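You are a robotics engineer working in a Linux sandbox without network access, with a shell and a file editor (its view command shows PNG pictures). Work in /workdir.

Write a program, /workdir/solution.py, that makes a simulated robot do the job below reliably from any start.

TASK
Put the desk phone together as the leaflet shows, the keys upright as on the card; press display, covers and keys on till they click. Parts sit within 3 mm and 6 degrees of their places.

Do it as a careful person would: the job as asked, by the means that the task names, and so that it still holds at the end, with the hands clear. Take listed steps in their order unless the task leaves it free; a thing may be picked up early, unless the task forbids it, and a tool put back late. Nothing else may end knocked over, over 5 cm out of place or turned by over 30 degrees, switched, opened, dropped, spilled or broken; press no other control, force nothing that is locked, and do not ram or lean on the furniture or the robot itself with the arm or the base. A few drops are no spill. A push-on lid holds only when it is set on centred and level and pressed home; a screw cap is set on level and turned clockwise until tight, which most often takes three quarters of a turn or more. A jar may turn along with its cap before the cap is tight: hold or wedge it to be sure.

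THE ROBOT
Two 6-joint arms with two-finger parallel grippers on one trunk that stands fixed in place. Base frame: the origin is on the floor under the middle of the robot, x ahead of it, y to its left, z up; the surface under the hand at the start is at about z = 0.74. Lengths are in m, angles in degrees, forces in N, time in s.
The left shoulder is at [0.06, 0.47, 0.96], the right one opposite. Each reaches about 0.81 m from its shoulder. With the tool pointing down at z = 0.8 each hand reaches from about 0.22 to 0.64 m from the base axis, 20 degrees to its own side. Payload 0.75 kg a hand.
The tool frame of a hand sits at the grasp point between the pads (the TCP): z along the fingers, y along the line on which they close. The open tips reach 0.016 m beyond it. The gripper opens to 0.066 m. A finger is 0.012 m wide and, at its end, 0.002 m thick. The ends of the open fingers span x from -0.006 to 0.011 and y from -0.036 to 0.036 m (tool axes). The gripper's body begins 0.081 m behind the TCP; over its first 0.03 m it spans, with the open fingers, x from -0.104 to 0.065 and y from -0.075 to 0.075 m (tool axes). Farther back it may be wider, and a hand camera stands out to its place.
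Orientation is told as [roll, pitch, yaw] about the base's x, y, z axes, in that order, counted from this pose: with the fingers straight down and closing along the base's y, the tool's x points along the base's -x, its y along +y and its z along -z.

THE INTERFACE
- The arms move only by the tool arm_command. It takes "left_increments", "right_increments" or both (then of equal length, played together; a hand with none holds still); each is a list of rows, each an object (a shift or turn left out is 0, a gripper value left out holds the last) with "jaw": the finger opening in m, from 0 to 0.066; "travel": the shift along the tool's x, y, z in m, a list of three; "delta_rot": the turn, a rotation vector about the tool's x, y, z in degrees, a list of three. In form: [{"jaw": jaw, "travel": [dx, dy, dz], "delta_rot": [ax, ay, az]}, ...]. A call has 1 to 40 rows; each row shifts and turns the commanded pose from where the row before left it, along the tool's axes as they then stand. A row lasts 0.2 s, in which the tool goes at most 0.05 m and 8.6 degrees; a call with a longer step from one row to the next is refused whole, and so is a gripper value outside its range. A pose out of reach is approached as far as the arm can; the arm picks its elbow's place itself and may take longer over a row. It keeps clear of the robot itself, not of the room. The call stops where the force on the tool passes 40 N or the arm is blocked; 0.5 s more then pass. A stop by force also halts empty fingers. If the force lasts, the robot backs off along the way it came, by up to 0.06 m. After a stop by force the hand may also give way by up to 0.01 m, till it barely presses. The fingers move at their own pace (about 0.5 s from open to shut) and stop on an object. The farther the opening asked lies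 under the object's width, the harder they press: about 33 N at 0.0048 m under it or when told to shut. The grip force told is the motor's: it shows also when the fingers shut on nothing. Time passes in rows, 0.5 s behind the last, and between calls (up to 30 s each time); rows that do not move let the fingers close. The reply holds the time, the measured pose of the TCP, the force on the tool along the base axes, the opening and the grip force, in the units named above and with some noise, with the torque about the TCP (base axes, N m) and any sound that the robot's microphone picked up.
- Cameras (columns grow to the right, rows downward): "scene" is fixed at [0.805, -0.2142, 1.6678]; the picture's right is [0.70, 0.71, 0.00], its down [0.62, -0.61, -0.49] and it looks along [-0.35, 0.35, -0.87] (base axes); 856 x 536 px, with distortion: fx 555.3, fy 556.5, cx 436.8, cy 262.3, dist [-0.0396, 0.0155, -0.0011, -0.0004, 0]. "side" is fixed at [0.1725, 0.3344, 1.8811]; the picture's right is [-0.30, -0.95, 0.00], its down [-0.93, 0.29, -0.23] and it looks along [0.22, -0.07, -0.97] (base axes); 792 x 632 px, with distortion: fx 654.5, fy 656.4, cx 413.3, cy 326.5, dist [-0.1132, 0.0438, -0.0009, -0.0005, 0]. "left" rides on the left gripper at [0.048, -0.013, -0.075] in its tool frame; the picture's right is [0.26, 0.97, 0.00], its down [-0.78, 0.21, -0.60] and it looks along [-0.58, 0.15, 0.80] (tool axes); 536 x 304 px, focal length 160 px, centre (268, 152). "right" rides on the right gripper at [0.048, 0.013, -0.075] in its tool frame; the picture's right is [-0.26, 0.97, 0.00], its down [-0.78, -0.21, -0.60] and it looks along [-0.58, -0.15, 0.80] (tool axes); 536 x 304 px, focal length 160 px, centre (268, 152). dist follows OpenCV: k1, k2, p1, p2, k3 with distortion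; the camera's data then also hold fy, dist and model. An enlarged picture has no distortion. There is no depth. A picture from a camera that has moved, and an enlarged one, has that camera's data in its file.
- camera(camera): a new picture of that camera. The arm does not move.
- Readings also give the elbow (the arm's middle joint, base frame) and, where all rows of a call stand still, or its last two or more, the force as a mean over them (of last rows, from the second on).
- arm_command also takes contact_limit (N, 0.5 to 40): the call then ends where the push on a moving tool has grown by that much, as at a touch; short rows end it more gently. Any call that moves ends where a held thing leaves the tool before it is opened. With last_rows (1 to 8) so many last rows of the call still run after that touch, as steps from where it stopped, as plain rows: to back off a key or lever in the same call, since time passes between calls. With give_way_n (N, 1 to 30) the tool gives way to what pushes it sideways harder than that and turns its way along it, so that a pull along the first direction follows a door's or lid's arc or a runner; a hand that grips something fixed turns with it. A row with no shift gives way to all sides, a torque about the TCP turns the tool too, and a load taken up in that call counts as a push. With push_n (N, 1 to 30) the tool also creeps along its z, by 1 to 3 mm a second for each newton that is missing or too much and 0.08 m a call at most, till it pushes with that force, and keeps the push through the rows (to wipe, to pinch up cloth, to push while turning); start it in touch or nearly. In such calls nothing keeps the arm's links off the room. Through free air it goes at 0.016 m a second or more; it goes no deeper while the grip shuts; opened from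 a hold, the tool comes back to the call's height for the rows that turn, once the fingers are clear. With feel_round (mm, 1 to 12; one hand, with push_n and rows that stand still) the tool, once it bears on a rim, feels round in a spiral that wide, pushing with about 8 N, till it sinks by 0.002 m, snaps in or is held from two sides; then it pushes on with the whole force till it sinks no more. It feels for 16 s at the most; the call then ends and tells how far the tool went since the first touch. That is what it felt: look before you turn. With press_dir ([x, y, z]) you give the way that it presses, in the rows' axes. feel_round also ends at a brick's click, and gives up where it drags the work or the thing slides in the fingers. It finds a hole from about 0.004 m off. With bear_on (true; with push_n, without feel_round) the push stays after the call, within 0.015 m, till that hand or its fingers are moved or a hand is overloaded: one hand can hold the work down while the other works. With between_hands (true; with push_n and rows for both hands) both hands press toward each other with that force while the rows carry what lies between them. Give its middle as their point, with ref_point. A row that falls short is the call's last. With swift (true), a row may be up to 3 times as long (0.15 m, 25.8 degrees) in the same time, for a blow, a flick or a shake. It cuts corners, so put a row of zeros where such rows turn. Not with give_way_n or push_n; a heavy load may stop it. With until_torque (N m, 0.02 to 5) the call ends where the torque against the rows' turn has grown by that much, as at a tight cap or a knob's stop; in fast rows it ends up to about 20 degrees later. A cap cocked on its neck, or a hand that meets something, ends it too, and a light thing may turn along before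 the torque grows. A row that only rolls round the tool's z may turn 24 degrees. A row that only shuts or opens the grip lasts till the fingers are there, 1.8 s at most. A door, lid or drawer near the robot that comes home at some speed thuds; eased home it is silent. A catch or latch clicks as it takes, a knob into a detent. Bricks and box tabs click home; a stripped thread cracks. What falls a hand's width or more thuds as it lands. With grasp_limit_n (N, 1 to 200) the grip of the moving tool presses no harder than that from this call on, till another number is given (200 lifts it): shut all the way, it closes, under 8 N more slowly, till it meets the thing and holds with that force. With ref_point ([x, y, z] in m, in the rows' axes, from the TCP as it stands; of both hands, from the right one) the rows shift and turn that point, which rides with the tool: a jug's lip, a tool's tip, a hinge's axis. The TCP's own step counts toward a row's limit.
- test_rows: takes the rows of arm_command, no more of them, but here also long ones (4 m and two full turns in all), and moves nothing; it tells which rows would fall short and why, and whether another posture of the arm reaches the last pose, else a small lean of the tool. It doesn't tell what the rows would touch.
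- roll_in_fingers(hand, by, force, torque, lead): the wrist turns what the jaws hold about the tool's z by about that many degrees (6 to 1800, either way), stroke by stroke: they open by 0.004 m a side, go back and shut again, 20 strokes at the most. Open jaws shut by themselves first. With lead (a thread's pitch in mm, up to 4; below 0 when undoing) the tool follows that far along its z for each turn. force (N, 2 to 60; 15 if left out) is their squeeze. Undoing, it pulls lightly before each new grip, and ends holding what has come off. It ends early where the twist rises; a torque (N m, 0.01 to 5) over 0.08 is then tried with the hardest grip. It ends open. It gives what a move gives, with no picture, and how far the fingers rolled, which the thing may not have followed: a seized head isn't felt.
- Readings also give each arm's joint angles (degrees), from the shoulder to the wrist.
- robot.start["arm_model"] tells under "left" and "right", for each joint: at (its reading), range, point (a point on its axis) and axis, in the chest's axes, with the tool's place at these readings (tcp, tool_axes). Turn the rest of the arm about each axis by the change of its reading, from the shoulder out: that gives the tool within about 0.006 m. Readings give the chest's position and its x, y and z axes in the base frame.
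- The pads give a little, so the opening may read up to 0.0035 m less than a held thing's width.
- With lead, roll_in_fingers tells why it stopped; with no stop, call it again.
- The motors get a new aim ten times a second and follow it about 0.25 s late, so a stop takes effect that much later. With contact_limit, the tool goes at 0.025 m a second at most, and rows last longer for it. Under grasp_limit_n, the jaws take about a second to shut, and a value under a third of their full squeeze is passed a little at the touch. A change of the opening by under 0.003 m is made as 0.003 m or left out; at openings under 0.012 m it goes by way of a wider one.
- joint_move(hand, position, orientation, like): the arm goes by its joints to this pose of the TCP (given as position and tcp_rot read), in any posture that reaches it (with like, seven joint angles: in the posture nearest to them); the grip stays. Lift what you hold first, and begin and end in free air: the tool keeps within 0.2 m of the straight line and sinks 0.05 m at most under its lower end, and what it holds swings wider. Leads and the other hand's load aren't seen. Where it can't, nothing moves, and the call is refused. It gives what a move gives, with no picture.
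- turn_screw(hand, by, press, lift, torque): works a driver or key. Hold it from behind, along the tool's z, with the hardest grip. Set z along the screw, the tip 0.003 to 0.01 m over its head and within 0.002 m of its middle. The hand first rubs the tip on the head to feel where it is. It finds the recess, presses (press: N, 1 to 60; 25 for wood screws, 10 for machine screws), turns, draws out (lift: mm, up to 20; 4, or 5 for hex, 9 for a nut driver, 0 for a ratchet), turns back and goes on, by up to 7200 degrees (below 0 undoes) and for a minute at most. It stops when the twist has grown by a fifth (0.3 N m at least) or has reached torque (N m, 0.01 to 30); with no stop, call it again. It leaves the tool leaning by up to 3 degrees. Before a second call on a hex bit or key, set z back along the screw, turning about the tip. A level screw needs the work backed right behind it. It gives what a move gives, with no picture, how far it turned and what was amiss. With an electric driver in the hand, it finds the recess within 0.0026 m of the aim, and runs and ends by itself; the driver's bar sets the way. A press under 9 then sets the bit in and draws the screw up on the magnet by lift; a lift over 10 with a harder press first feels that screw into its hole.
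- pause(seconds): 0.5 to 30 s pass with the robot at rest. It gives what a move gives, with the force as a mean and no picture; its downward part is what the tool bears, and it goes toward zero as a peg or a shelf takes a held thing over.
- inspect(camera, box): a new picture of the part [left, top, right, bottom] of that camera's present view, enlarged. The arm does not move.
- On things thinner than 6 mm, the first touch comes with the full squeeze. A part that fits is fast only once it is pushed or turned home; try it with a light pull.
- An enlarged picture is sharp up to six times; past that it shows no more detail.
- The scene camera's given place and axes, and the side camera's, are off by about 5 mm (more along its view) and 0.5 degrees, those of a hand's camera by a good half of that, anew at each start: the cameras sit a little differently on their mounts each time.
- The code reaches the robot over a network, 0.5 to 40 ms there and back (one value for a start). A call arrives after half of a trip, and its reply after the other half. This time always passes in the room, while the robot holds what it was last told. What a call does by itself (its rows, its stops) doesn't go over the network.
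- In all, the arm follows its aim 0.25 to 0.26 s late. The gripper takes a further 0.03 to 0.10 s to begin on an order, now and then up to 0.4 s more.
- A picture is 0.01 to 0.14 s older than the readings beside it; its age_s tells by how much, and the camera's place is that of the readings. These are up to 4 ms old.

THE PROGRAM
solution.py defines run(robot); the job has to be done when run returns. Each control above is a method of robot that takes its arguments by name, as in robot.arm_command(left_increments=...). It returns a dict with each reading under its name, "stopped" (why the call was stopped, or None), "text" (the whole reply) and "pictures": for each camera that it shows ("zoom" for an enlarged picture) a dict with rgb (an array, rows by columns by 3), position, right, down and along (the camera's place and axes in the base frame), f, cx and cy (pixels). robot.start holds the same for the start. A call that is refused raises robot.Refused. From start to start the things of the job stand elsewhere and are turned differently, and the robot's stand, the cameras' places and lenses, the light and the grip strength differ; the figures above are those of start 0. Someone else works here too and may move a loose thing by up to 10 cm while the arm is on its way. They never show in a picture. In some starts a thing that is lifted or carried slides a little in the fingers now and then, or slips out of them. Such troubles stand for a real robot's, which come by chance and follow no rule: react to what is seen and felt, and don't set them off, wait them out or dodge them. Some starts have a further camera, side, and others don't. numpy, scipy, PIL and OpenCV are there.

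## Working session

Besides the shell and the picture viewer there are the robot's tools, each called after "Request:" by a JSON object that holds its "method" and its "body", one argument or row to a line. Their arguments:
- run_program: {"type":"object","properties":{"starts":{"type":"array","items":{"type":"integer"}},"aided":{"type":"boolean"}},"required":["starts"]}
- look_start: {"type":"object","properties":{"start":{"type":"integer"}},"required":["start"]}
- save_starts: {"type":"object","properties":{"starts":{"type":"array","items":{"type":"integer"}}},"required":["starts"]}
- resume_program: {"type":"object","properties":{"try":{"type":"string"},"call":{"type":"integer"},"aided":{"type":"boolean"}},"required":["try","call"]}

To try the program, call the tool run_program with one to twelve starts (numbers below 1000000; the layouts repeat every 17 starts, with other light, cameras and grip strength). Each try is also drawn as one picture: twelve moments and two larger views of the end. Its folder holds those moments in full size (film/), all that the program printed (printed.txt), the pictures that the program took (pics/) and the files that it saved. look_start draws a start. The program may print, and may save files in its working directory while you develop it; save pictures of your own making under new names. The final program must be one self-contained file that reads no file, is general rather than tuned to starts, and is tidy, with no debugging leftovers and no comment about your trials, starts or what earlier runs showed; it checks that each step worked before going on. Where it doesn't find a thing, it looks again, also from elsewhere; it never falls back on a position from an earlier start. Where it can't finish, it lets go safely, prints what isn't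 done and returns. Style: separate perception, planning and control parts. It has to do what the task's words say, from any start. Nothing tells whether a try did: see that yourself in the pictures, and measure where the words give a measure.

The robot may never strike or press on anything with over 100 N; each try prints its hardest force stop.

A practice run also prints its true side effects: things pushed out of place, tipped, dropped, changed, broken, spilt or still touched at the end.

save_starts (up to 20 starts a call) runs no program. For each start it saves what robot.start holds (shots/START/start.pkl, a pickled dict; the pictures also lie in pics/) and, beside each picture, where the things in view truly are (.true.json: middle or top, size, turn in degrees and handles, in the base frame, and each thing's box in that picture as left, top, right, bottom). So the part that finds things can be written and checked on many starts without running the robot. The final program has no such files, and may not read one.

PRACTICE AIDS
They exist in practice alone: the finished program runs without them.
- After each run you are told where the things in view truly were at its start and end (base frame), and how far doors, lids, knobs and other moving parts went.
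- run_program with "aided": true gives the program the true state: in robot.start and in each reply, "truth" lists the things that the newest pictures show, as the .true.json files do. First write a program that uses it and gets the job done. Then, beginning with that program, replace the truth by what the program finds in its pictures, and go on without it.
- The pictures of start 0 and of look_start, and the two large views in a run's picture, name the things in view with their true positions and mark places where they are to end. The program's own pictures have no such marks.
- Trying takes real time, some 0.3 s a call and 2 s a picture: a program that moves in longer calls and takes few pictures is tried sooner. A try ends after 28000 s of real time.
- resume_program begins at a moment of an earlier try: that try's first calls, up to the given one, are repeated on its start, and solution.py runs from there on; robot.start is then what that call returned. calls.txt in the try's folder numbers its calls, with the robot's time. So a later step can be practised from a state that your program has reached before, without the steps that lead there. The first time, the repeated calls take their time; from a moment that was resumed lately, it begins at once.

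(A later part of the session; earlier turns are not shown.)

```bash
cd /workdir; cat src/a_geometry.py src/b_shapes.py src/c_parts.py
```

```text
"""Assembles the desk phone: board, plunger, speaker, display, covers, keys and handset.

Lengths are in millimetres, angles in radians unless a name says degrees; poses are 4 x 4
matrices. The file has five parts: geometry, part models, perception, control, planning.
"""
import contextlib
import copy
import functools
import itertools
from dataclasses import dataclass, field, replace

import cv2
import numpy as np
from scipy.fft import irfft2, rfft2
from scipy.ndimage import minimum_filter1d
from scipy.optimize import least_squares, linear_sum_assignment
from scipy.spatial.transform import Rotation

# ======================================================================================
# Geometry
# ======================================================================================

DEG = np.pi / 180
UP = np.array([0.0, 0.0, 1.0])
FINGERS_DOWN = np.diag([-1.0, 1.0, -1.0])
TABLE = 740.0


def rot(vector):
    return cv2.Rodrigues(np.asarray(vector, float))[0]


def rot_vector(matrix):
    return Rotation.from_matrix(matrix[:3, :3]).as_rotvec()


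def rot_y(angle):
    c, s = np.cos(angle), np.sin(angle)
    return np.array([[c, 0, s], [0, 1, 0], [-s, 0, c]])


def rot_z(angle):
    c, s = np.cos(angle), np.sin(angle)
    return np.array([[c, -s, 0], [s, c, 0], [0, 0, 1]])


def pose(place=(0, 0, 0), turn=None):
    result = np.eye(4)
    result[:3, 3] = place
    if turn is not None:
        result[:3, :3] = turn
    return result


def flat_pose(x, y, z, yaw):
    return pose((x, y, z), rot_z(yaw))


def inverse(frame):
    return pose(-frame[:3, 3] @ frame[:3, :3], frame[:3, :3].T)


def carry(frame, points):
    return np.asarray(points, float) @ frame[:3, :3].T + frame[:3, 3]


def shifted(frame, offset):
    result = frame.copy()
    result[..., :3, 3] += offset
    return result


def raised(frame, height):
    return shifted(frame, height * UP)


def levelled(frame, z=TABLE):
    return flat_pose(frame[0, 3], frame[1, 3], z, yaw_of(frame))


def turned_about(point, vector):
    turn = rot(vector)
    return pose(point - turn @ point, turn)


def yaw_of(frame):
    return np.arctan2(frame[1, 0] - frame[0, 1], frame[0, 0] + frame[1, 1])


def tilt_of(frame):
    return np.arccos(np.clip(frame[2, 2], -1, 1))


def wrap(angle):
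    return (angle + np.pi) % (2 * np.pi) - np.pi


def norm(vector):
    return np.linalg.norm(vector, axis=-1)


def unit(vector):
    return vector / np.maximum(norm(vector), 1e-9)[..., None]


def gap_between(a, b):
    """Distance and angle from one pose to another."""
    return norm(a[:3, 3] - b[:3, 3]), norm(rot_vector(a[:3, :3].T @ b[:3, :3]))


def eased(rows):
    """Shares of a way for that many rows at full pace, with a gentle start and end."""
    count = int(np.ceil(rows)) + 1
    pace = np.minimum(np.minimum(np.arange(count) + 0.6, (count - np.arange(count)) * 0.6 - 0.2), 1)
    return np.cumsum(pace) / pace.sum()


class Kinematics:
    """One arm: waist, shoulder, elbow and a wrist whose three axes meet."""

    UPPER, FORE, HAND = 305.9, 300.0, 199.7
    STRETCH = 0.9925  # share of the arm's full length that it is stretched to at most
    LOWEST = np.array([-175, -92.7, 14, -125, 10, -175]) * DEG
    HIGHEST = np.array([175, 81.3, 166.7, 125, 126, 175]) * DEG

    def __init__(self, shoulder):
        self.shoulder = np.asarray(shoulder, float)

    def tool(self, q):
        upper = rot_z(q[0]) @ rot_y(q[1])
        fore = upper @ rot_y(q[2])
        hand = fore @ rot_z(q[3]) @ rot_y(q[4]) @ rot_z(q[5])
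        reach = self.UPPER * upper[:, 2] + self.FORE * fore[:, 2] + self.HAND * hand[:, 2]
        return pose(self.shoulder + reach, hand)

    def joints(self, tool, longest=1.0):
        """Joint angles for poses, elbow up; beyond reach, those of the stretched arm."""
        x, y, z = np.moveaxis(tool[..., :3, 3] - self.HAND * tool[..., :3, 2] - self.shoulder, -1, 0)
        span = np.minimum(np.sqrt(x * x + y * y + z * z), longest * (self.UPPER + self.FORE))
        slope = np.arctan2(np.hypot(x, y), z)

        def corner(near, far):
            return np.arccos(np.clip((near**2 + span**2 - far**2) / (2 * near * span), -1, 1))

        waist = np.arctan2(y, x)
        upper = slope - corner(self.UPPER, self.FORE)
        fore = slope + corner(self.FORE, self.UPPER)
        rows = np.moveaxis(tool[..., :3, :3], (-2, -1), (0, 1))
        out = np.cos(waist) * rows[0] + np.sin(waist) * rows[1]
        side = np.cos(waist) * rows[1] - np.sin(waist) * rows[0]
        across = np.cos(fore) * out - np.sin(fore) * rows[2]
        ahead = np.sin(fore) * out + np.cos(fore) * rows[2]
        return np.stack([waist, upper, fore - upper, np.arctan2(side[2], across[2]),
                         np.arccos(np.clip(ahead[2], -1, 1)), np.arctan2(ahead[1], -ahead[0])], -1)

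    def room(self, q):
        return np.minimum(q - self.LOWEST, self.HIGHEST - q).min(-1)


# ======================================================================================
# Part models: solids for what hides what, edges for what a picture shows
# ======================================================================================

ANY, HUE, LIT = 0, 1, 2  # an edge shows as any step, a change of hue, or a lit top against shade


@dataclass
class Solid:
    """A box or an upright cylinder with softened edges; hollows are cut out of it."""
    low: np.ndarray
    high: np.ndarray
    soft: float = 0.0
    circular: bool = False
    hollows: tuple = ()
    foot: float = 1.0  # how much its lowest edges count in a fit
    weight: float = 1.0
    step: int = ANY

    def crossing(self, origin, rays):
        """Where each ray enters and leaves the outer body, as shares of its length."""
        rays = np.where(np.abs(rays) < 1e-9, 1e-9, rays)
        a, b = (self.low - origin) / rays, (self.high - origin) / rays
        enter, leave = np.minimum(a, b).max(1), np.maximum(a, b).min(1)
        if self.circular:
            offset = origin[..., :2] - (self.low + self.high)[:2] / 2
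            radius = (self.high[0] - self.low[0]) / 2
            square = (rays[:, :2] ** 2).sum(1)
            middle = -(rays[:, :2] * offset).sum(1) / square
            spread = middle**2 - ((offset**2).sum(-1) - radius**2) / square
            half = np.where(spread > 0, np.sqrt(np.abs(spread)), -1.0)
            enter, leave = np.maximum(enter, middle - half), np.minimum(leave, middle + half)
        return enter, leave

    def distance(self, points):
        """How far points lie outside it, by the nearest face; negative within."""
        beyond = np.abs(points - (self.low + self.high) / 2) - (self.high - self.low) / 2
        if self.circular:
            radius = (self.high[0] - self.low[0]) / 2
            beyond[..., :2] = norm(beyond[..., :2] + radius)[..., None] - radius
        distance = np.minimum(beyond.max(-1), 0) + norm(np.maximum(beyond, 0))
        for hollow in self.hollows:
            distance = np.maximum(distance, -hollow.distance(points))
        return distance

    def hides(self, eye, points):
        rays = points - eye
        enter, leave = self.crossing(eye, rays)
        enter, leave = np.maximum(enter, 0), np.minimum(leave, 1)
        hidden = enter < leave
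        for hollow in self.hollows:
            a, b = hollow.crossing(eye, rays)
            hidden &= (a > enter + 1e-6) | (b < leave - 1e-6)
        return hidden


def box(size, z, at=(0, 0), **more):
    half = np.array(size) / 2
    return Solid(np.append(np.subtract(at, half), z[0]), np.append(np.add(at, half), z[1]), **more)


def cylinder(diameter, z, at=(0, 0), **more):
    return box((diameter, diameter), z, at, circular=True, **more)


def outline(solid, spacing):
    """Points round a solid's plan, with their outward normals and the side they lie on."""
    middle, half = (solid.low + solid.high)[:2] / 2, (solid.high - solid.low)[:2] / 2
    if solid.circular:
        angle = np.linspace(0, 2 * np.pi, int(round(2 * np.pi * half[0] / spacing / 4)) * 4, False)
        normals = np.c_[np.cos(angle), np.sin(angle)]
        return middle + half[0] * normals, normals
    points, normals = [], []
    for axis, sign in itertools.product((0, 1), (-1, 1)):
        length = max(half[1 - axis] - solid.soft - 0.4, 0.3)
        share = spread_over(2 * length, spacing)
        normal = np.zeros((len(share), 2))
        normal[:, axis] = sign
        point = middle + normal * half
        point[:, 1 - axis] += length * (2 * share - 1)
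        points.append(point)
        normals.append(normal)
    return np.vstack(points), np.vstack(normals)


def spread_over(length, spacing):
    count = max(int(round(length / spacing)), 3)
    return (np.arange(count) + 0.5) / count


class Shape:
    """A part: its solids, and samples of its edges and of the outlines printed on it.

    Each sample has a place, the normals of the two faces that meet there, the radius they
    are softened by, a weight and a kind of step. A print has the same normal twice.
    """

    def __init__(self, solids, prints=(), spacing=2.5, strokes=()):
        self.solids = solids
        rows = []

        def add(points, along, first, second, soft, weight, step=ANY):
            columns = [np.broadcast_to(v, points.shape) for v in (points, along, first, second)]
            if weight > 0:
                rows.append(np.c_[(*columns, np.full((len(points), 3), (soft, weight, step)))])

        def ring(solid, z, facing, outward, soft, weight):
            points, normals = outline(solid, spacing)
            points, normals = np.c_[points, np.full(len(points), z)], np.c_[normals, 0 * points[:, 0]]
            second = outward * normals if outward else facing * UP
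            step = solid.step if facing > 0 or solid.step == HUE else ANY
            add(points, np.cross(UP, normals) * (outward or 1), facing * UP, second, soft, weight, step)

        for solid in solids:
            (x0, y0, z0), (x1, y1, z1) = solid.low, solid.high
            ring(solid, z1, 1, 1, solid.soft, solid.weight)
            ring(solid, z0, -1, 1, solid.soft, solid.weight * solid.foot)
            clear = z1 - z0 - 2 * solid.soft - 0.8
            if not solid.circular and clear > 2:
                heights = z0 + solid.soft + 0.4 + clear * spread_over(clear, spacing)
                for (x, nx), (y, ny) in itertools.product(((x0, -1), (x1, 1)), ((y0, -1), (y1, 1))):
                    points = np.c_[np.full((len(heights), 2), (x, y)), heights]
                    add(points, UP, (nx, 0, 0), (0, ny, 0), solid.soft, solid.weight)
            for hollow in solid.hollows:
                weight = solid.weight * hollow.weight
                ring(hollow, z1, 1, -1, hollow.soft, weight)
                if hollow.low[2] <= z0:
                    ring(hollow, z0, -1, -1, hollow.soft, weight * hollow.foot)
        for mark in prints:
            ring(mark, mark.high[2], 1, 0, 0.0, mark.weight)
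        for points, along in strokes:
            add(points, along, UP, UP, 0.0, 0.8, LIT)
        table = np.vstack(rows)
        self.points, self.along, self.first, self.second = (table[:, i:i + 3] for i in (0, 3, 6, 9))
        self.soft, self.weight, self.step = table[:, 12:].T
        self.low = np.min([s.low for s in solids], 0)
        self.high = np.max([s.high for s in solids], 0)
        self.middle = (self.low + self.high) / 2
        self.corners = np.array(list(itertools.product(*zip(self.low, self.high))))

    def distance(self, points):
        return np.min([solid.distance(points) for solid in self.solids], 0)

    def plan_distance(self, points):
        """The same for its footprint, in which only holes that go right through are left out."""
        distances = []
        for solid in self.solids:
            holes = tuple(replace(h, low=h.low - 99 * UP, high=h.high + 99 * UP)
                          for h in solid.hollows if h.low[2] <= solid.low[2])
            column = replace(solid, low=solid.low - 50 * UP, high=solid.high + 50 * UP, hollows=holes)
            distances.append(column.distance(points))
        return np.min(distances, 0)

    def hides(self, eye, points):
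        hidden = np.zeros(len(points), bool)
        for solid in self.solids:
            hidden |= solid.hides(eye, points)
        return hidden

    def edges_from(self, eye):
        """Where each edge sample appears from an eye, a point just off it, its weight and step.

        A softened edge shows where the sight line grazes it, or midway if both faces show.
        """
        sight = unit(eye - self.points)
        a, b = (sight * self.first).sum(1), (sight * self.second).sum(1)
        ridge = self.first + self.second
        grazed = unit(np.cross(self.along, sight))
        grazed *= np.sign((grazed * ridge).sum(1))[:, None]
        both = np.minimum(a, b) > 0.02
        normal = np.where(both[:, None], unit(ridge), grazed)
        points = self.points + self.soft[:, None] * (normal - ridge)
        weight = self.weight * (np.maximum(a, b) > 0.08) * np.where(both & (self.soft > 0), 0.5, 1)
        return points, self.points + 0.15 * ridge, weight, np.where(both & (self.step == HUE), LIT, self.step)


def stem_place(column, row):
    """Middle of a key stem on the board; row 0 lies next to the display."""
    return np.array([-12 + 26.0 * (column - 1), -32 + 23.0 * (1.5 - row)])


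TUB = Shape([
    box((210, 180), (0.5, 24), soft=1, foot=0.3, step=HUE, hollows=(
        box((52.6, 174.8), (6, 25), (-76.1, 0), soft=1, step=LIT),
        box((146.8, 174.8), (6, 25), (29, 0), soft=1, step=LIT))),
    *[box((129.5, 4.5), (6, 8.5), (29, y), foot=0, weight=0.6, step=LIT) for y in (75, 12, -32, -75)],
    cylinder(46.5, (6, 9.5), (-76, -28), foot=0, step=LIT,
             hollows=(cylinder(39, (0, 20), (-76, -28), foot=0, step=LIT),)),
    box((28.5, 22.5), (6, 10.7), (-76, 20), foot=0, step=LIT,
        hollows=(box((23, 17), (0, 20), (-76, 20), foot=0, step=LIT),)),
], spacing=3)
BOARD = Shape([
    box((145, 173), (0, 1.6), foot=0.3),
    box((77.4, 91.3), (1.6, 14.4), (-12, -32), soft=0.3, foot=0),
    *[box((8, 5.3), (14.4, 22.6), stem_place(c, r), soft=1, foot=0) for c in range(3) for r in range(4)],
    box((30, 7), (1.6, 8.4), (0, 55), soft=1, foot=0),
    box((22, 50), (1.6, 13.4), (52, -10), soft=0.4, foot=0),
    box((14, 14), (1.6, 3.4), (52, -58), foot=0),
], spacing=3)
KEYPAD_COVER = Shape([
    box((151.7, 180), (5, 13), soft=0.8, foot=0.5, step=LIT, hollows=(
        box((98.8, 38.8), (0, 14), (0, 55), soft=0.8, step=LIT),
        box((79.8, 93.7), (0, 14), (-12.1, -31.9), soft=0.8, step=LIT)))], spacing=3)
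CRADLE_COVER = Shape([
    box((58, 180), (5, 18), soft=1.2, foot=0.5, step=HUE, hollows=(
        box((47.4, 49.6), (9, 19), (0, 58.1), soft=1.2, step=LIT),
        box((47.4, 37.5), (9, 19), (0, -64), soft=1.2, step=LIT),
        box((16.5, 11.3), (0, 19), (0, 20), soft=1.2, step=LIT)))],
    [box((35.6, 2.2), (0, 18), (0, -2.35 - 5 * i), weight=0.3) for i in range(8)])
DISPLAY = Shape([box((96, 36), (0, 20), soft=1, foot=0.5)], [box((86, 27), (0, 20.2))], 2)
PLUNGER = Shape([box((22, 16), (0, 12), soft=1, foot=0.5),
                 box((14, 9), (12, 35), soft=1.4, foot=0)], spacing=1.2)
SPEAKER = Shape([cylinder(38, (0, 17), soft=1.4, foot=0.5)],
                [cylinder(32.8, (0, 17.2)), cylinder(10.5, (0, 17.2), weight=0.5)], 1.5)
KEY = Shape([box((19, 16), (0, 15), soft=1, foot=0.5)], spacing=0.9)
HANDSET = Shape([box((46, 47), (0, 22.6), (0, 58.5), soft=3.4),
                 box((46, 35), (0, 22.6), (0, -64.5), soft=3.4),
                 box((36, 158), (17.6, 32), soft=3.4, foot=0.5, weight=0.3)])


@dataclass(frozen=True)
class Grip:
    """Two faces to hold a part by: the middle between them, and the way that they face."""
    place: tuple
    facing: float  # degrees about z; 0 closes along y
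    width: float
    overlap: float  # how far the fingertips reach past the middle
    cost: float = 0.0
    slack: float = 0.0  # how far off the middle the faces still give a hold


@dataclass(eq=False)
class Kind:
    name: str
    shape: Shape
    tint: tuple = None  # lightness, blueness and greenness against the table's
    turns: int = 1  # in how many ways round it looks and fits the same
    seat: tuple = (0, 0, 0)  # its place in the tub
    entry: float = 0.0  # how far above its seat it first meets what guides it
    rest: float = 0.0  # how far above its seat it lies before it clicks in
    feels: float = np.inf  # up to what height above its seat it may be rubbed round to find it
    grips: tuple = ()
    press_at: tuple = (0, 0)  # where on its top a fingertip presses it home

    @property
    def size(self):
        return norm(self.shape.high[:2])

    @property
    def clicks(self):
        return self.rest > 0

    @property
    def broad(self):
        """In the fingers it hides most of the phone."""
        return self.shape.high[0] > 60


KINDS = {kind.name: kind for kind in (
    Kind("tub", TUB, grips=(
        *[Grip((-47.1, y, 20), 90, 5.4, 4, abs(y) / 30) for y in (0, -60, 60)],
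        *[Grip((-76, y, 20), 0, 2.6, 4, 3) for y in (-88.7, 88.7)])),
    Kind("board", BOARD, (-0.52, -0.2, 0.32), seat=(29, 0, 9), entry=15, feels=0, grips=(
        Grip((52, -10, 8.5), 90, 22, 4.5), Grip((52, -10, 10), 90, 22, 3, 2), Grip((52, -10, 8.5), 0, 50, 4.5, 3))),
    Kind("keypad cover", KEYPAD_COVER, (0.34, -0.32, -0.03), seat=(29, 0, 19), entry=8, rest=2, grips=(
        Grip((52, 0, 10), 90, 48, 3.2), Grip((52, 0, 11), 90, 48, 2.5, 1), Grip((52, -30, 11), 90, 48, 2.5, 3),
        Grip((0, 25.3, 10), 0, 20.6, 3.5, 1)), press_at=(0, 23)),
    Kind("cradle cover", CRADLE_COVER, (-0.17, -0.28, -0.04), seat=(-76, 0, 19), entry=17, rest=2, feels=10, grips=(
        Grip((0, 0, 13), 90, 58, 5), *[Grip((0, y, 14.5), 90, 58, 3.5, 1 + abs(y) / 10) for y in (0, -25, 25)])),
    Kind("handset", HANDSET, (-0.69, -0.35, -0.03), seat=(-76, 0, 29), entry=8, grips=(
        *[Grip((0, y, 27), 90, 36, 6.5, abs(y) / 10) for y in (0, -25, 20)],)),
    Kind("display", DISPLAY, (0.15, -0.38, 0.09), turns=2, seat=(29, 55, 11.3), entry=6.5, rest=2, grips=(
        Grip((0, 0, 14), 0, 36, 6),)),
    Kind("speaker", SPEAKER, (-0.49, -0.34, -0.03), turns=12, seat=(-76, -28, 6), entry=4, grips=(
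        Grip((0, 0, 12.5), 0, 38, 4), Grip((0, 0, 13.5), 0, 38, 3, 1))),
    Kind("plunger", PLUNGER, (-0.47, -1.18, -0.43), turns=2, seat=(-76, 20, 6), entry=5, grips=(
        Grip((0, 0, 28), 0, 9, 6, slack=7), Grip((0, 0, 28), 90, 14, 6, slack=4.5),
        Grip((0, 0, 31), 0, 9, 3, 3), Grip((0, 0, 31), 90, 14, 4, 3))),
    Kind("key", KEY, (0.29, -0.44, 0), entry=7.4, rest=2, grips=(
        Grip((0, 0, 11.5), 0, 16, 3.5, slack=8), Grip((0, 0, 11.5), 90, 19, 3.5, slack=6.5),
        Grip((0, 0, 12.3), 0, 16, 2.5, 1), Grip((0, 0, 12.3), 90, 19, 2.5, 1))),
)}
KEY_LAYOUT = "123456789*0#"
# The ink on the keys' tops in the layout's order, from none (.) to full (9); 1.5 cells a millimetre.
KEY_PRINTS = """
.................. .................. .................. .................. .................. ..................
........264....... ......146641...... .......2331....... .......13331...... .....1555553...... .......3553.......
.......4896....... ......599995...... ......599982...... .......49993...... .....1899995...... ......499994......
......29996....... .....18966981..... .....1897895...... .......69993...... .....1894342...... ......794597......
......13796....... .....19922991..... .....2881497...... ......186793...... .....188221....... .....1891265......
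........796....... .....17823981..... ......111696...... ......394793...... .....1898972...... .....189211.......
........796....... .........696...... ........6993...... ......592893...... .....1896895...... .....1897872......
........795....... ........3992...... ........6982...... ......781893...... ......551597...... .....1898996......
........795....... .......1894....... ........1696...... .....296.893...... ......11.497...... .....1992497......
........795....... ......1796........ .....276.497...... .....4951894...... .....2871497...... .....1991398......
........795....... ......4981........ .....3981597...... .....59989981..... .....3981597...... .....1892497......
........795....... .....18997761..... .....2995795...... .....47779971..... .....2996895...... ......798895......
........795....... .....29999981..... ......699982...... ........1893...... ......699981...... ......389971......
........232....... ......233333...... ......14542....... .........562...... .......2331....... .......121........
.................. .................. .................. .................. .................. ..................
..24.42.41.321.... ....23.3331232.... ...13211331332.... .....11.1..11..... .....4221212...... ...41232211122....
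..251521331431.... ....33.42424.1.... ...2314331141..... ....322131234..... .....3254123...... ...423434223.22...
..234324451431.... ...144242334.1.... ...23.43421532.... ....411243434..... ....13254123...... ...333322423.22...
..113123.223343... ...11123331232.... ...143324314...... ....232331224..... ....3312132421.... ...22112.31132....
.................. .................. ........11........ .....11........... .................. ..................
.................. .................. .................. .................. .................. ..................
......555554...... ......14663....... .......2442....... .................. .......1221....... ..................
.....1999998...... ......699994...... ......389994...... .................. ......289983...... .......11..11.....
......444797...... .....1895697...... ......797697...... .......1661....... ......798897...... .......783.683....
........1895...... .....1992397...... .....18932981..... .......1881....... .....18933981..... ......18921892....
........3992...... .....1796796...... .....18932981..... ...1...1881...1... .....18932991..... ......29812981....
........696....... ......499992...... .....18954981..... ..1762.1881.2671.. .....18932991..... ......497.497.....
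.......2993....... ......796796...... ......6999981..... ..28995188148982.. .....18932981..... .....479857983....
.......4981....... .....1892397...... ......1565981..... ...269866658862... .....18932981..... ....1899999995....
.......796........ .....1991398...... ......11.2981..... .....25555552..... .....18932981..... .....399439941....
......1894........ .....1893497...... ......7822981..... .....25555552..... .....18933981..... ....149934993.....
......2992........ ......799995...... ......797796...... ...268856668962... ......7977981..... ....5999999981....
......4991........ ......279861...... ......389982...... ..28984188159982.. ......499994...... ....389758974.....
......244......... ........11........ .......1221....... ..1762.1881.2671.. .......2442....... .....794.794......
.................. .................. .................. ...1...1881...1... .................. ....18921892......
...22112122112.... ....3423.223.3.... .3.41221212.21341. .......1881....... ..122.2211221221.. ....29812981......
...32331332222.... ....14.4.32423.... .32423144.243.13.. .......1661....... ..41324144211414.. ....386.387.......
...311322322231... ....14.4132341.... .14243.44..51.31.. .................. .14.235324421543.. .....11..11.......
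.......31...11.... ....12.232.13..... ..41422121.3.2431. .................. ..33314..3321313.. ..................
.................. .................. .................. .................. ..........11...... ..................
"""


@functools.cache
def key_prints():
    """Each key's ink, 6 pixels a millimetre."""
    rows = [line.split() for line in KEY_PRINTS.replace(".", "0").strip().splitlines()]
    prints = [column for bank in (rows[:20], rows[20:]) for column in zip(*bank)]
    return {label: cv2.resize(np.float32([list(row) for row in cells]), None, fx=4, fy=4, interpolation=cv2.INTER_CUBIC)
            for label, cells in zip(KEY_LAYOUT, prints)}


def printed_key(label):
    """The kind of one key: the outline of its digit shows as edges, and it has its own stem."""
    ink, strokes = cv2.resize(key_prints()[label], None, fx=3, fy=3), []
    for contour in cv2.findContours((ink > 4.4).astype(np.uint8), cv2.RETR_LIST, cv2.CHAIN_APPROX_NONE)[0]:
        flat = (contour[:, 0] + 0.5 - np.array(ink.shape[::-1]) / 2) * (1, -1) / 18
        points = np.c_[flat, np.full(len(flat), KEY.high[2])]
        if flat[:, 1].max() > -2.5:
            strokes.append((points[::13], unit(np.roll(points, 4, 0) - np.roll(points, -4, 0))[::13]))
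    row, column = divmod(KEY_LAYOUT.index(label), 3)
    return replace(KINDS["key"], shape=Shape(KEY.solids, spacing=0.9, strokes=strokes), turns=1 if label.isdigit() else 2,
                   seat=np.add(KINDS["board"].seat, (*stem_place(column, row), 15.2)))


PARTS = {name: kind for name, kind in KINDS.items() if name != "key"}
PARTS.update({f"key {label}": printed_key(label) for label in KEY_LAYOUT})
ORDER = ("board", "speaker", "plunger", "display", "cradle cover", "keypad cover",
         *(f"key {label}" for label in KEY_LAYOUT), "handset")
```

```bash
cd /workdir; cat src/d_fit.py src/e_hand.py src/f_detect.py
```

```text
# ======================================================================================
# Perception
# ======================================================================================

class View:
    """A picture without distortion, and its camera's pose in the frame that fits work in."""

    def __init__(self, picture, camera=None):
        self.rgb = picture["rgb"]
        self.f, self.centre = picture["f"], np.array([picture["cx"], picture["cy"]]) - 0.5
        self.size = np.array(self.rgb.shape[1::-1])
        self.camera = camera_pose(picture) if camera is None else camera
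        self.covered = np.zeros(self.rgb.shape[:2], bool)
        self.maps, self._tones = None, {}

    @property
    def eye(self):
        return self.camera[:3, 3]

    def pixels(self, points):
        local = (points - self.eye) @ self.camera[:3, :3]
        return self.f * local[..., :2] / np.maximum(local[..., 2:], 1e-3) + self.centre

    def rays(self, pixels):
        flat = (np.asarray(pixels, float) - self.centre) / self.f
        return np.concatenate([flat, np.ones_like(flat[..., :1])], -1) @ self.camera[:3, :3].T

    def on_level(self, pixels, z):
        rays = self.rays(pixels)
        return self.eye + rays * ((z - self.eye[2]) / np.minimum(rays[..., 2:], -1e-3))

    def shows(self, pixels, margin=2):
        inside = ((pixels >= margin) & (pixels <= self.size - 1 - margin)).all(-1)
        column, row = np.moveaxis(np.clip(pixels, 0, self.size - 1).round().astype(int), -1, 0)
        return inside & ~self.covered[row, column]

    def behind(self, shape, frame):
        """The same view with all that a body covers, and a little more, left out."""
        rows, columns = np.mgrid[1:self.size[1]:3, 1:self.size[0]:3]
        ends = self.eye + 900 * self.rays(np.c_[columns.ravel(), rows.ravel()])
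        hidden = shape.hides(*(carry(inverse(frame), points) for points in (self.eye, ends)))
        mask = cv2.resize(hidden.reshape(rows.shape).astype(np.uint8), None, fx=3, fy=3, interpolation=cv2.INTER_NEAREST)
        view = copy.copy(self)
        view.maps, view.covered = None, self.covered.copy()
        common = tuple(slice(n) for n in np.minimum(mask.shape, self.covered.shape))
        view.covered[common] |= cv2.dilate(mask, np.ones((5, 5), np.uint8))[common] > 0
        return view

    def tones(self, blur):
        """The picture on a scale where a step means the same in light and in shade."""
        if blur not in self._tones:
            smooth = cv2.GaussianBlur(self.rgb.astype(np.float32), (0, 0), blur)
            self._tones[blur] = np.log(smooth + np.float32(40))
        return self._tones[blur]


def camera_pose(picture):
    axes = np.array([picture["right"], picture["down"], picture["along"]], float).T
    return pose(1000 * np.array(picture["position"]), Rotation.from_matrix(axes).as_matrix())


def sample(image, pixels):
    pixels = np.asarray(pixels, np.float32)
    return cv2.remap(image, pixels[..., 0], pixels[..., 1], cv2.INTER_LINEAR,
                     borderMode=cv2.BORDER_REPLICATE)


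def visible_edges(view, bodies, screens=()):
    """Edge samples of (shape, pose) bodies that neither they nor the screens hide."""
    found = []
    for number, (shape, frame) in enumerate(bodies):
        points, probes, weight, step = shape.edges_from(carry(inverse(frame), view.eye))
        points, probes = carry(frame, points), carry(frame, probes)
        keep = np.flatnonzero((weight > 0) & view.shows(view.pixels(points)))
        for other, place in (*bodies, *screens):
            back = inverse(place)
            keep = keep[~other.hides(carry(back, view.eye), carry(back, probes[keep]))]
        found.append((points[keep], shape.along[keep] @ frame[:3, :3].T, weight[keep], step[keep],
                      np.c_[np.full(len(keep), number), keep]))
    return [np.concatenate(column) for column in zip(*found)]


def across_edges(view, points, along):
    """Pixels of edge samples, and unit steps along and across the edge in the picture."""
    pixels = view.pixels(points)
    tangent = unit(view.pixels(points + 0.2 * along) - pixels)
    return pixels, tangent, tangent[:, ::-1] * (1, -1)


def steps_across(view, pixels, tangent, normal, kinds, reach):
    """The four clearest colour steps across each sample: their offsets and strengths."""
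    stride = 0.5 if reach <= 4 else 1.0
    offsets = np.arange(-reach - 2 * stride, reach + 2.1 * stride, stride)
    line = pixels[:, None] + offsets[None, :, None] * normal[:, None]
    tones = view.tones(0.8 if reach <= 8 else 1.3)
    profile = sum(sample(tones, line + k * tangent[:, None]) for k in (-3, -1.5, 0, 1.5, 3)) / 5
    change = (profile[:, 2:] - profile[:, :-2]) / (2 * stride)
    grey = change.mean(-1, keepdims=True)
    slope = np.select([kinds[:, None] == HUE, kinds[:, None] == LIT],
                      [3 * norm(change - grey), 2.5 * np.maximum(grey[..., 0], 0)], norm(change))
    before, here, after = slope[:, :-2], slope[:, 1:-1], slope[:, 2:]
    peak = np.where((here > before) & (here >= after) & view.shows(line[:, 2:-2], 1), here, 0)
    best = np.argsort(-peak, 1)[:, :4]
    before, here, after, peak = (np.take_along_axis(v, best, 1) for v in (before, here, after, peak))
    fine = 0.5 * (before - after) / np.minimum(before - 2 * here + after, -1e-9)
    strength = peak**2 / (peak**2 + 0.05**2) * (0.25 + 0.75 * peak / (peak.max(1, keepdims=True) + 1e-9))
    return offsets[2:-2][best] + np.clip(fine, -0.5, 0.5) * stride, strength


def nearest_step(offsets, strength, moved, sigma):
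    """Residual to the step that each sample most likely belongs to, and the trust in it."""
    miss = offsets - moved[:, None]
    like = strength * np.exp(-0.5 * (miss / sigma) ** 2)
    total = like.sum(1)
    return (like * miss).sum(1) / (total + 1e-9), total / (total + 0.15)


def pixel_slopes(view, points, normal, pivot):
    """How far a sample moves across its edge for a shift, and for a turn about the pivot."""
    local = (points - view.eye) @ view.camera[:3, :3]
    slope = np.c_[normal, -(normal * local[:, :2]).sum(1) / local[:, 2]] * (view.f / local[:, 2:])
    slope = slope @ view.camera[:3, :3].T
    return np.c_[slope, np.cross(points - pivot, slope)]


@dataclass
class Fit:
    """The rigid motion that lays bodies onto their pictures, and how well it does."""
    motion: np.ndarray
    support: float = 0.0  # share of the visible edge samples that found their edge
    samples: float = 0.0
    information: np.ndarray = field(default_factory=lambda: np.zeros((6, 6)))


def spread(shift, turn_degrees, axes=np.eye(3)):
    """Covariance of a motion about its pivot, from standard deviations along given axes."""
    both = np.kron(np.eye(2), axes[:3, :3])
    sigma = np.r_[np.broadcast_to(shift, 3), np.broadcast_to(turn_degrees, 3) * DEG]
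    return both @ np.diag(sigma**2) @ both.T


def motion_from(step, pivot):
    return shifted(turned_about(pivot, step[3:]), step[:3])


def step_from(motion, pivot):
    return np.r_[carry(motion, pivot) - pivot, rot_vector(motion)]


def refine(views, bodies, pivot, prior, screens=(), start=np.eye(4), reaches=(9, 5, 3)):
    """Pulls the bodies' edges onto the pictures' nearest steps, ever more narrowly."""
    fit, stiffness = Fit(start), np.linalg.inv(prior)
    for reach in reaches:
        moved = [(shape, fit.motion @ frame) for shape, frame in bodies]
        centre, found = carry(fit.motion, pivot), []
        for view in views:
            points, along, weight, kinds, _ = visible_edges(view, moved, screens)
            if len(points):
                pixels, tangent, normal = across_edges(view, points, along)
                found.append((*steps_across(view, pixels, tangent, normal, kinds, reach),
                              pixel_slopes(view, points, normal, centre), weight))
        if not found:
            return Fit(fit.motion)
        offsets, strength, slopes, weight = (np.concatenate(column) for column in zip(*found))
        so_far, step = step_from(fit.motion, pivot), np.zeros(6)
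        for sigma in np.geomspace(reach / 2, max(reach / 5, 0.8), 5):
            miss, trust = nearest_step(offsets, strength, slopes @ step, sigma)
            weighted = slopes.T * (trust * weight / (6 * sigma**2))
            information = weighted @ slopes
            step += np.linalg.solve(information + stiffness, weighted @ miss - stiffness @ (so_far + step))
        fit = Fit(motion_from(step, centre) @ fit.motion, trust @ weight / weight.sum(),
                  weight.sum(), information)
    return fit


def edge_maps(view):
    """For eight directions, how clearly a step runs through each pixel; and wider spreads."""
    tones = view.tones(1.0)
    gx, gy = cv2.Sobel(tones, -1, 1, 0, scale=1 / 8), cv2.Sobel(tones, -1, 0, 1, scale=1 / 8)
    xx, xy, yy = (cv2.transform(v, np.ones((1, 3))) for v in (gx * gx, gx * gy, gy * gy))
    power = np.sqrt((xx - yy) ** 2 + 4 * xy**2)
    clear = power / (power + np.float32(0.035**2))
    blind = view.covered.copy()
    blind[[0, -1]], blind[:, [0, -1]] = True, True
    cosine, sine = (xx - yy) / (power + 1e-9), 2 * xy / (power + 1e-9)
    maps = {1: [], 2: [], 4: []}
    for angle in np.arange(8) * np.pi / 4:
        layer = clear * np.maximum(2 * (cosine * np.float32(np.cos(angle)) + sine * np.float32(np.sin(angle))) - 1, 0)
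        layer[blind] = 0
        for level, stack in maps.items():
            if level > 1:
                layer = cv2.dilate(layer, np.ones((3, 3), np.uint8))[::2, ::2]
            stack.append(cv2.GaussianBlur(layer, (0, 0), 1.0))
    for level, stack in maps.items():
        maps[level] = np.array(stack)
        maps[level][:, blind[::level, ::level]] = 0.2
    return maps


def search(view, bodies, pivot, prior, screens=(), keep=3):
    """The likeliest motions within a wide prior, by trying many and narrowing down."""
    points, along, weight, *_ = visible_edges(view, bodies, screens)
    if len(points) < 12:
        return []
    chosen = np.searchsorted(np.cumsum(weight), (np.arange(120) + 0.5) / 120 * weight.sum())
    points, along = points[chosen], along[chosen]
    normal = across_edges(view, points, along)[2]
    slopes = pixel_slopes(view, points, normal, pivot)
    stiffness, random = np.linalg.inv(prior), np.random.default_rng(0)
    if view.maps is None:
        view.maps = edge_maps(view)
    ends = np.vstack([points, points + along]).T.astype(np.float32) - pivot[:, None].astype(np.float32)

    def scores(steps, level):
        turns = view.camera[:3, :3].T @ Rotation.from_rotvec(steps[:, 3:]).as_matrix()
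        shifts = (pivot + steps[:, :3] - view.eye) @ view.camera[:3, :3]
        local = turns.astype(np.float32) @ ends + shifts[:, :, None].astype(np.float32)
        scale = np.float32(view.f) / np.maximum(local[:, 2], 1)
        (u, u2), (v, v2) = (np.split(local[:, i] * scale + np.float32(view.centre[i]), 2, 1) for i in (0, 1))
        direction = (np.arctan2(u - u2, v2 - v) * (8 / np.pi) + 16.5).astype(int) % 8
        maps = view.maps[level]
        row = np.clip(v / level + 0.5, 0, maps.shape[1] - 1).astype(int)
        column = np.clip(u / level + 0.5, 0, maps.shape[2] - 1).astype(int)
        return maps[direction, row, column].mean(1) - 0.004 * ((steps @ stiffness) * steps).sum(1)

    def apart(steps, count, pixels):
        images, picked = steps @ slopes.T, []
        left = np.ones(len(steps), bool)
        while left.any() and len(picked) < count:
            picked.append(left.argmax())
            left &= ((images - images[picked[-1]]) ** 2).mean(1) > pixels**2
        return steps[picked]

    steps = random.multivariate_normal(np.zeros(6), 1.4 * prior, 2500)
    for level, jitter, parents in ((4, 7, 30), (4, 4, 24), (2, 3, 16), (2, 2, 10), (1, 1.2, 6)):
        steps = apart(steps[np.argsort(-scores(steps, level))[:300]], parents, jitter)
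        near = np.linalg.inv(3 * stiffness + 4 * slopes.T @ slopes / len(slopes) / jitter**2)
        children = np.repeat(steps, 50, 0) + random.multivariate_normal(np.zeros(6), near, 50 * len(steps))
        steps = np.vstack([steps, children])
    steps = apart(steps[np.argsort(-scores(steps, 1))], keep, 3)
    return [motion_from(step, pivot) for step in steps]


def locate(views, bodies, pivot, prior, screens=()):
    """Searches the first view widely, then refines the best guesses on all views."""
    starts = search(views[0], bodies, pivot, prior, screens)
    fits = [refine(views, bodies, pivot, prior, screens, start, (6, 3)) for start in starts]
    if not fits:
        return Fit(np.eye(4))
    best = max(fits, key=lambda fit: fit.support)
    return refine(views, bodies, pivot, prior, screens, best.motion, (4, 3))


class Fingers:
    """The two wedge-shaped fingers in the tool frame, at a given opening."""

    TIP = np.array([4.0, 0.0, 15.3])  # middle of the line between the fingertips
    # Points are (x, distance outward of the tip's inner edge, z).
    LINES = (((8.82, 1.57, 15.57), (14.61, 15.26, -14.43), 25),
             ((-0.74, -0.18, 14.8), (-18.78, 4.9, -35.2), 30),
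             ((0.26, -0.18, 14.8), (7.82, 0.08, 15.57), 14),
             ((9.4, 0.38, 12.57), (16.53, 4.14, -24.43), 12))
    # Convex pieces as rows of (x, z, inner face, outer face): blade, knuckle and root.
    PIECES = (((8.9, 15.6, 0, 1.5), (-0.8, 14.9, -0.2, 1.5), (19.5, -39, 5.5, 26.5),
               (-25.5, -53, 6.6, 28), (-23, -60, 7, 28), (20, -60, 7, 28)),
              tuple((20 + 8.7 * np.cos(a), -51 + 8.7 * np.sin(a), 6, 27.5) for a in np.arange(12) * np.pi / 6),
              ((20.5, -59, 7, 29), (-22, -59, 7, 29), (-22, -85, 7, 36), (17, -80, 7, 36)))

    def __init__(self, gap):
        def both(points):
            return [(np.array(points, float) + (0, gap / 2, 0)) * (1, side, 1) for side in (1, -1)]

        lines = [(a, b, count) for *ends, count in self.LINES for a, b in both(ends)]
        self.points = np.vstack([a + np.outer((np.arange(n) + 0.5) / n, b - a) for a, b, n in lines])
        self.along = np.vstack([np.tile(unit(b - a), (n, 1)) for a, b, n in lines])
        self.pieces = [hull for piece in self.PIECES
                       for hull in both([(x, y, z) for x, z, *faces in piece for y in faces])]

    def edges_from(self, eye):
        return self.points, self.points, np.ones(len(self.points)), np.full(len(self.points), ANY)

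    def hides(self, eye, points):
        return np.zeros(len(points), bool)

    def cover(self, view, tool):
        mask = np.zeros(view.covered.shape, np.uint8)
        for hull in self.pieces:
            pixels = np.clip(view.pixels(carry(tool, hull)), -20000, 20000)
            cv2.fillConvexPoly(mask, cv2.convexHull(pixels.round().astype(np.int32)), 1)
        width = 3 + 2 * round(view.f / 350)
        view.covered = cv2.dilate(mask, np.ones((width, width), np.uint8)) > 0


class Hand:
    """Where an arm's tool and camera truly are for given motor readings."""

    ERROR_SPREAD = np.r_[np.array([1, 0.5, 0.7, 2.5, 1.5, 4]) * DEG, 1.5, 1.5, 1.2]

    def __init__(self, side):
        sign = 1 if side == "left" else -1
        self.kinematics = Kinematics((60, 470 * sign, 960))
        along = unit(np.array([-0.5767, 0.1528 * sign, 0.8025]))
        right = unit(np.cross(along, UP))
        self.told_mount = pose((48.1, -12.9 * sign, -75), np.c_[right, np.cross(along, right), along])
        self.mount = self.told_mount
        self.errors = np.zeros(9)  # joint offsets, then a shift of the shoulder

    def tool(self, q, errors=None):
        errors = self.errors if errors is None else errors
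        return shifted(self.kinematics.tool(q + errors[:6]), errors[6:])

    def joints(self, tool):
        return self.kinematics.joints(shifted(tool, -self.errors[6:]), Kinematics.STRETCH) - self.errors[:6]

    def slopes(self, q, point):
        """How a point that rides on the tool shifts, and how the tool turns, with each joint."""
        tool = self.tool(q)
        return np.array([step_from(self.tool(q + nudge) @ inverse(tool), carry(tool, point))
                         for nudge in 1e-5 * np.eye(6)]).T / 1e-5

    def room(self, tool):
        """How far the joints are from their ends at a pose, and the elbow from being straight."""
        q = self.joints(tool)
        return np.minimum(self.kinematics.room(q), q[..., 2] + self.errors[2] - 16.5 * DEG)

    def line(self, start, end, stride):
        """Joint angles along a straight way of the tool, a stride apart."""
        distance, angle = gap_between(start, end)
        turn = rot_vector(inverse(start) @ end)
        return [self.joints(pose(start[:3, 3] + s * (end - start)[:3, 3], start[:3, :3] @ rot(s * turn)))
                for s in eased(max(distance / stride, angle / (7 * DEG)))]

    def swing(self, start, end):
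        """Joint angles along a way on which all joints turn evenly."""
        tools = [self.tool(start + s * (end - start)) for s in np.linspace(0, 1, 7)]
        distance, angle = 6 * np.max([gap_between(a, b) for a, b in zip(tools, tools[1:])], 0)
        return [start + s * (end - start) for s in eased(max(distance / 42, angle / (7.5 * DEG)))]

    def aimed(self, eye, target, back):
        """The tool's pose that shows a target clear of the fingers, its camera's side to the back."""
        z = unit(np.subtract(target, eye))
        x = unit(back - z * (z @ back))
        turn = np.c_[x, np.cross(z, x), z] @ rot_y(12 * DEG)
        return pose(eye - turn @ self.mount[:3, 3], turn)

    def told_tool(self, picture):
        return camera_pose(picture) @ inverse(self.told_mount)

    def view(self, picture, gap):
        q = self.kinematics.joints(self.told_tool(picture))
        view = View(picture, self.tool(q) @ self.mount)
        view.joints, view.tool = q, self.tool(q)
        Fingers(gap).cover(view, view.tool)
        return view

    def find_mount(self, pictures, gap):
        """Learns how the camera sits from where the fingers show in its pictures."""
        views = [View(picture, self.told_mount) for picture in pictures]
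        fit = locate(views, [(Fingers(gap), np.eye(4))], self.told_mount[:3, 3], spread(3, 0.25))
        if fit.support > 0.5:
            self.mount = inverse(fit.motion) @ self.told_mount
        return fit.support > 0.5


@dataclass
class Sighting:
    """A landmark's pose in a hand's camera, and a matrix that whitens errors against it."""
    hand: Hand
    joints: np.ndarray
    seen: np.ndarray
    whiten: np.ndarray

    @classmethod
    def of(cls, hand, view, found, information):
        """The information is that of a motion about the landmark's origin, in base axes."""
        axes = np.kron(np.eye(2), found[:3, :3])
        lever = np.eye(6)
        lever[:3, 3:] = -np.cross(np.eye(3), found[:3, 3] - view.eye)
        noise = np.linalg.inv(information + 1e-9 * np.eye(6)) + lever @ spread(0.3, 0.12) @ lever.T
        whiten = np.linalg.inv(np.linalg.cholesky(axes.T @ noise @ axes))
        return cls(hand, view.joints, inverse(view.camera) @ found, whiten)

    def miss(self, errors, landmark):
        off = inverse(self.hand.tool(self.joints, errors) @ self.hand.mount @ self.seen) @ landmark
        return self.whiten @ np.r_[off[:3, 3], cv2.Rodrigues(off[:3, :3])[0][:, 0]]


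def calibrate(sightings, landmark):
    """Sets the hands' errors so that all sightings agree on one landmark that lies level."""
    hands = list({id(s.hand): s.hand for s in sightings}.values())

    def placed(x):
        return flat_pose(x[0], x[1], landmark[2, 3], x[2])

    def misses(x):
        errors = x[3:].reshape(-1, 9) * Hand.ERROR_SPREAD
        each = [s.miss(errors[hands.index(s.hand)], placed(x)) for s in sightings]
        return np.concatenate([x[3:]] + [miss / (1 + miss @ miss / 12) ** 0.25 for miss in each])

    start = np.r_[landmark[:2, 3], yaw_of(landmark), np.ravel([h.errors / Hand.ERROR_SPREAD for h in hands])]
    x = least_squares(misses, start, x_scale="jac", max_nfev=25).x
    for hand, errors in zip(hands, x[3:].reshape(-1, 9)):
        hand.errors = errors * Hand.ERROR_SPREAD
    return placed(x)


def tints(view, pixels):
    """Lightness, blueness and greenness at pixels, on a scale of ratios."""
    r, g, b = np.moveaxis(np.log(sample(view.rgb, pixels) + np.float32(15)), -1, 0)
    return np.stack([(r + g + b) / 3, b - r, g - (r + b) / 2], -1)


class TableMap:
    """The table from above, merged from many views: where it is bare, and what tints lie on it."""

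    CELL = 3.0
    LOW, HIGH = np.array([150.0, -620.0]), np.array([870.0, 916.0])

    def __init__(self, views):
        x, y = np.meshgrid(*(np.arange(a, b, self.CELL) for a, b in zip(self.LOW, self.HIGH)), indexing="ij")
        self.places = np.stack([x, y, np.full_like(x, TABLE + 8)], -1)
        total, bare, tint = np.zeros(x.shape) + 1e-9, np.zeros(x.shape), np.zeros(self.places.shape)
        for view in views:
            pixels, steep = view.pixels(self.places), unit(view.eye - self.places)[..., 2]
            weight = view.shows(pixels) * (steep > 0.5) * steep**8
            seen = tints(view, pixels)
            near = seen[weight > 0.03]
            if len(near) < 300:
                continue
            blue = near[:, 1] - 2 * np.abs(near[:, 2] - np.median(near[:, 2]))
            seen -= np.median(near[blue > np.percentile(blue, 95) - 0.13], 0)
            unlike = np.hypot(np.minimum(seen[..., 1], 0), 1.3 * seen[..., 2])
            total += weight
            bare += weight * np.clip((0.24 - unlike) / 0.1, 0, 1)
            tint += weight[..., None] * seen
        self.seen = total > 1e-3
        self.taken = np.clip((0.6 - bare / total) / 0.45, 0, 1).astype(np.float32)
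        self.tint = (tint / total[..., None]).astype(np.float32)
        self.claimed = np.zeros(x.shape, bool)

    def under(self, shape, frame, margin):
        """The cells that a part's bounds, grown by a margin, lie over."""
        corners = carry(frame, shape.corners + margin * np.sign(shape.corners - shape.middle))
        cells = (16 * (corners[:, :2] - self.LOW) / self.CELL)[:, ::-1].round().astype(np.int32)
        return cv2.fillConvexPoly(np.zeros(self.taken.shape, np.uint8), cv2.convexHull(cells), 1, shift=4) > 0

    def claim(self, shape, frame):
        self.claimed |= self.under(shape, frame, 4)

    def block(self, shape, frame):
        cells = self.under(shape, frame, 15)
        self.taken[cells], self.claimed[cells] = 1, False

    def candidates(self, shape, tint):
        """Poses at which an unclaimed patch has a part's footprint and tint, best first."""
        size = (shape.high - shape.low)[:2]
        half = int(norm(size) / 2 / self.CELL) + 5
        steps = np.arange(-half, half + 1) * self.CELL
        offsets = np.stack([*np.meshgrid(steps, steps, indexing="ij"), np.zeros((len(steps),) * 2)], -1)
        beyond = (np.abs(offsets[..., :2]) - size / 2).max(-1)
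        inside, around = shape.plan_distance(offsets) < -1.5, (beyond > 4) & (beyond < 11)
        pattern = (inside / inside.sum() - around / around.sum()).astype(np.float32)
        taken = np.where(self.claimed, 0, self.taken)
        spectrum = rfft2(np.roll(taken, (-half, -half), (0, 1)))
        best, best_yaw = np.zeros_like(taken), np.zeros_like(taken)
        for yaw in np.linspace(0, 360, int(max(size) / 3.5), False):
            turned = cv2.warpAffine(pattern, cv2.getRotationMatrix2D((half, half), yaw, 1), pattern.shape)
            score = irfft2(spectrum * rfft2(turned[::-1, ::-1], taken.shape))
            best_yaw[score > best], best = yaw * DEG, np.maximum(score, best)
        found = []
        while len(found) < 30 and best.max() > 0.5:
            cell = np.unravel_index(best.argmax(), best.shape)
            frame = flat_pose(*self.places[cell][:2], TABLE, float(best_yaw[cell]))
            cells = self.under(shape, frame, -2.5)
            seen = np.average(self.tint[cells], 0, taken[cells] + 1e-6)
            unlike = norm((seen - tint) * (0.6, 1, 1)) if tint else 0
            found.append((best[cell] - max(unlike - 0.2, 0), frame))
            best[self.under(shape, frame, min(size) / 2)] = -1
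        return [frame for score, frame in sorted(found, key=lambda pair: -pair[0]) if score > 0.4]

    def blocked(self):
        """Cells off the table or under something large that is no part, as the leaflet is."""
        unknown = ((self.taken > 0.5) & ~self.claimed).astype(np.uint8)
        return cv2.morphologyEx(unknown, cv2.MORPH_OPEN, np.ones((9, 9), np.uint8)) > 0

    def far_edge(self):
        """For each y of the map, the x at which the free top ends on the far side."""
        x = self.places[..., 0]
        return minimum_filter1d(np.where(self.blocked() & (x > 560), x, self.HIGH[0]).min(0), 11)


def read_key(view, frame):
    """A key's name, and its pose turned so that the print is upright; no name if in doubt."""
    y, x = np.mgrid[7.4:-7.4:178j, -6.9:6.9:166j]
    pixels = view.pixels(carry(frame, np.stack([x, y, np.full_like(x, KEY.high[2])], -1)))
    grey = cv2.resize(sample(view.rgb, pixels).astype(np.float32).mean(-1), (83, 89), interpolation=cv2.INTER_AREA)
    paper = cv2.blur(cv2.morphologyEx(grey, cv2.MORPH_CLOSE, np.ones((15, 15), np.uint8)), (7, 7))
    ink = cv2.GaussianBlur(np.clip(0.92 - grey / (paper + 1), 0, 1), (0, 0), 1.2)
    matches = sorted(((cv2.matchTemplate(ink[::way, ::way].copy(), cells, cv2.TM_CCOEFF_NORMED).max(), label, way)
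                      for label, cells in key_prints().items() for way in (1, -1)), reverse=True)
    score, label, way = matches[0]
    rival = next(match[0] for match in matches if match[1] != label)
    note("  read", label, way, "%.3f %.3f" % (score, score - rival))  #D
    keep_face(ink[::way, ::way], label, score)  #D
    sure = score > 0.85 and score - rival > 0.012
    return f"key {label}" if sure else None, frame @ pose(turn=rot_z(np.pi * (way < 0)))
```

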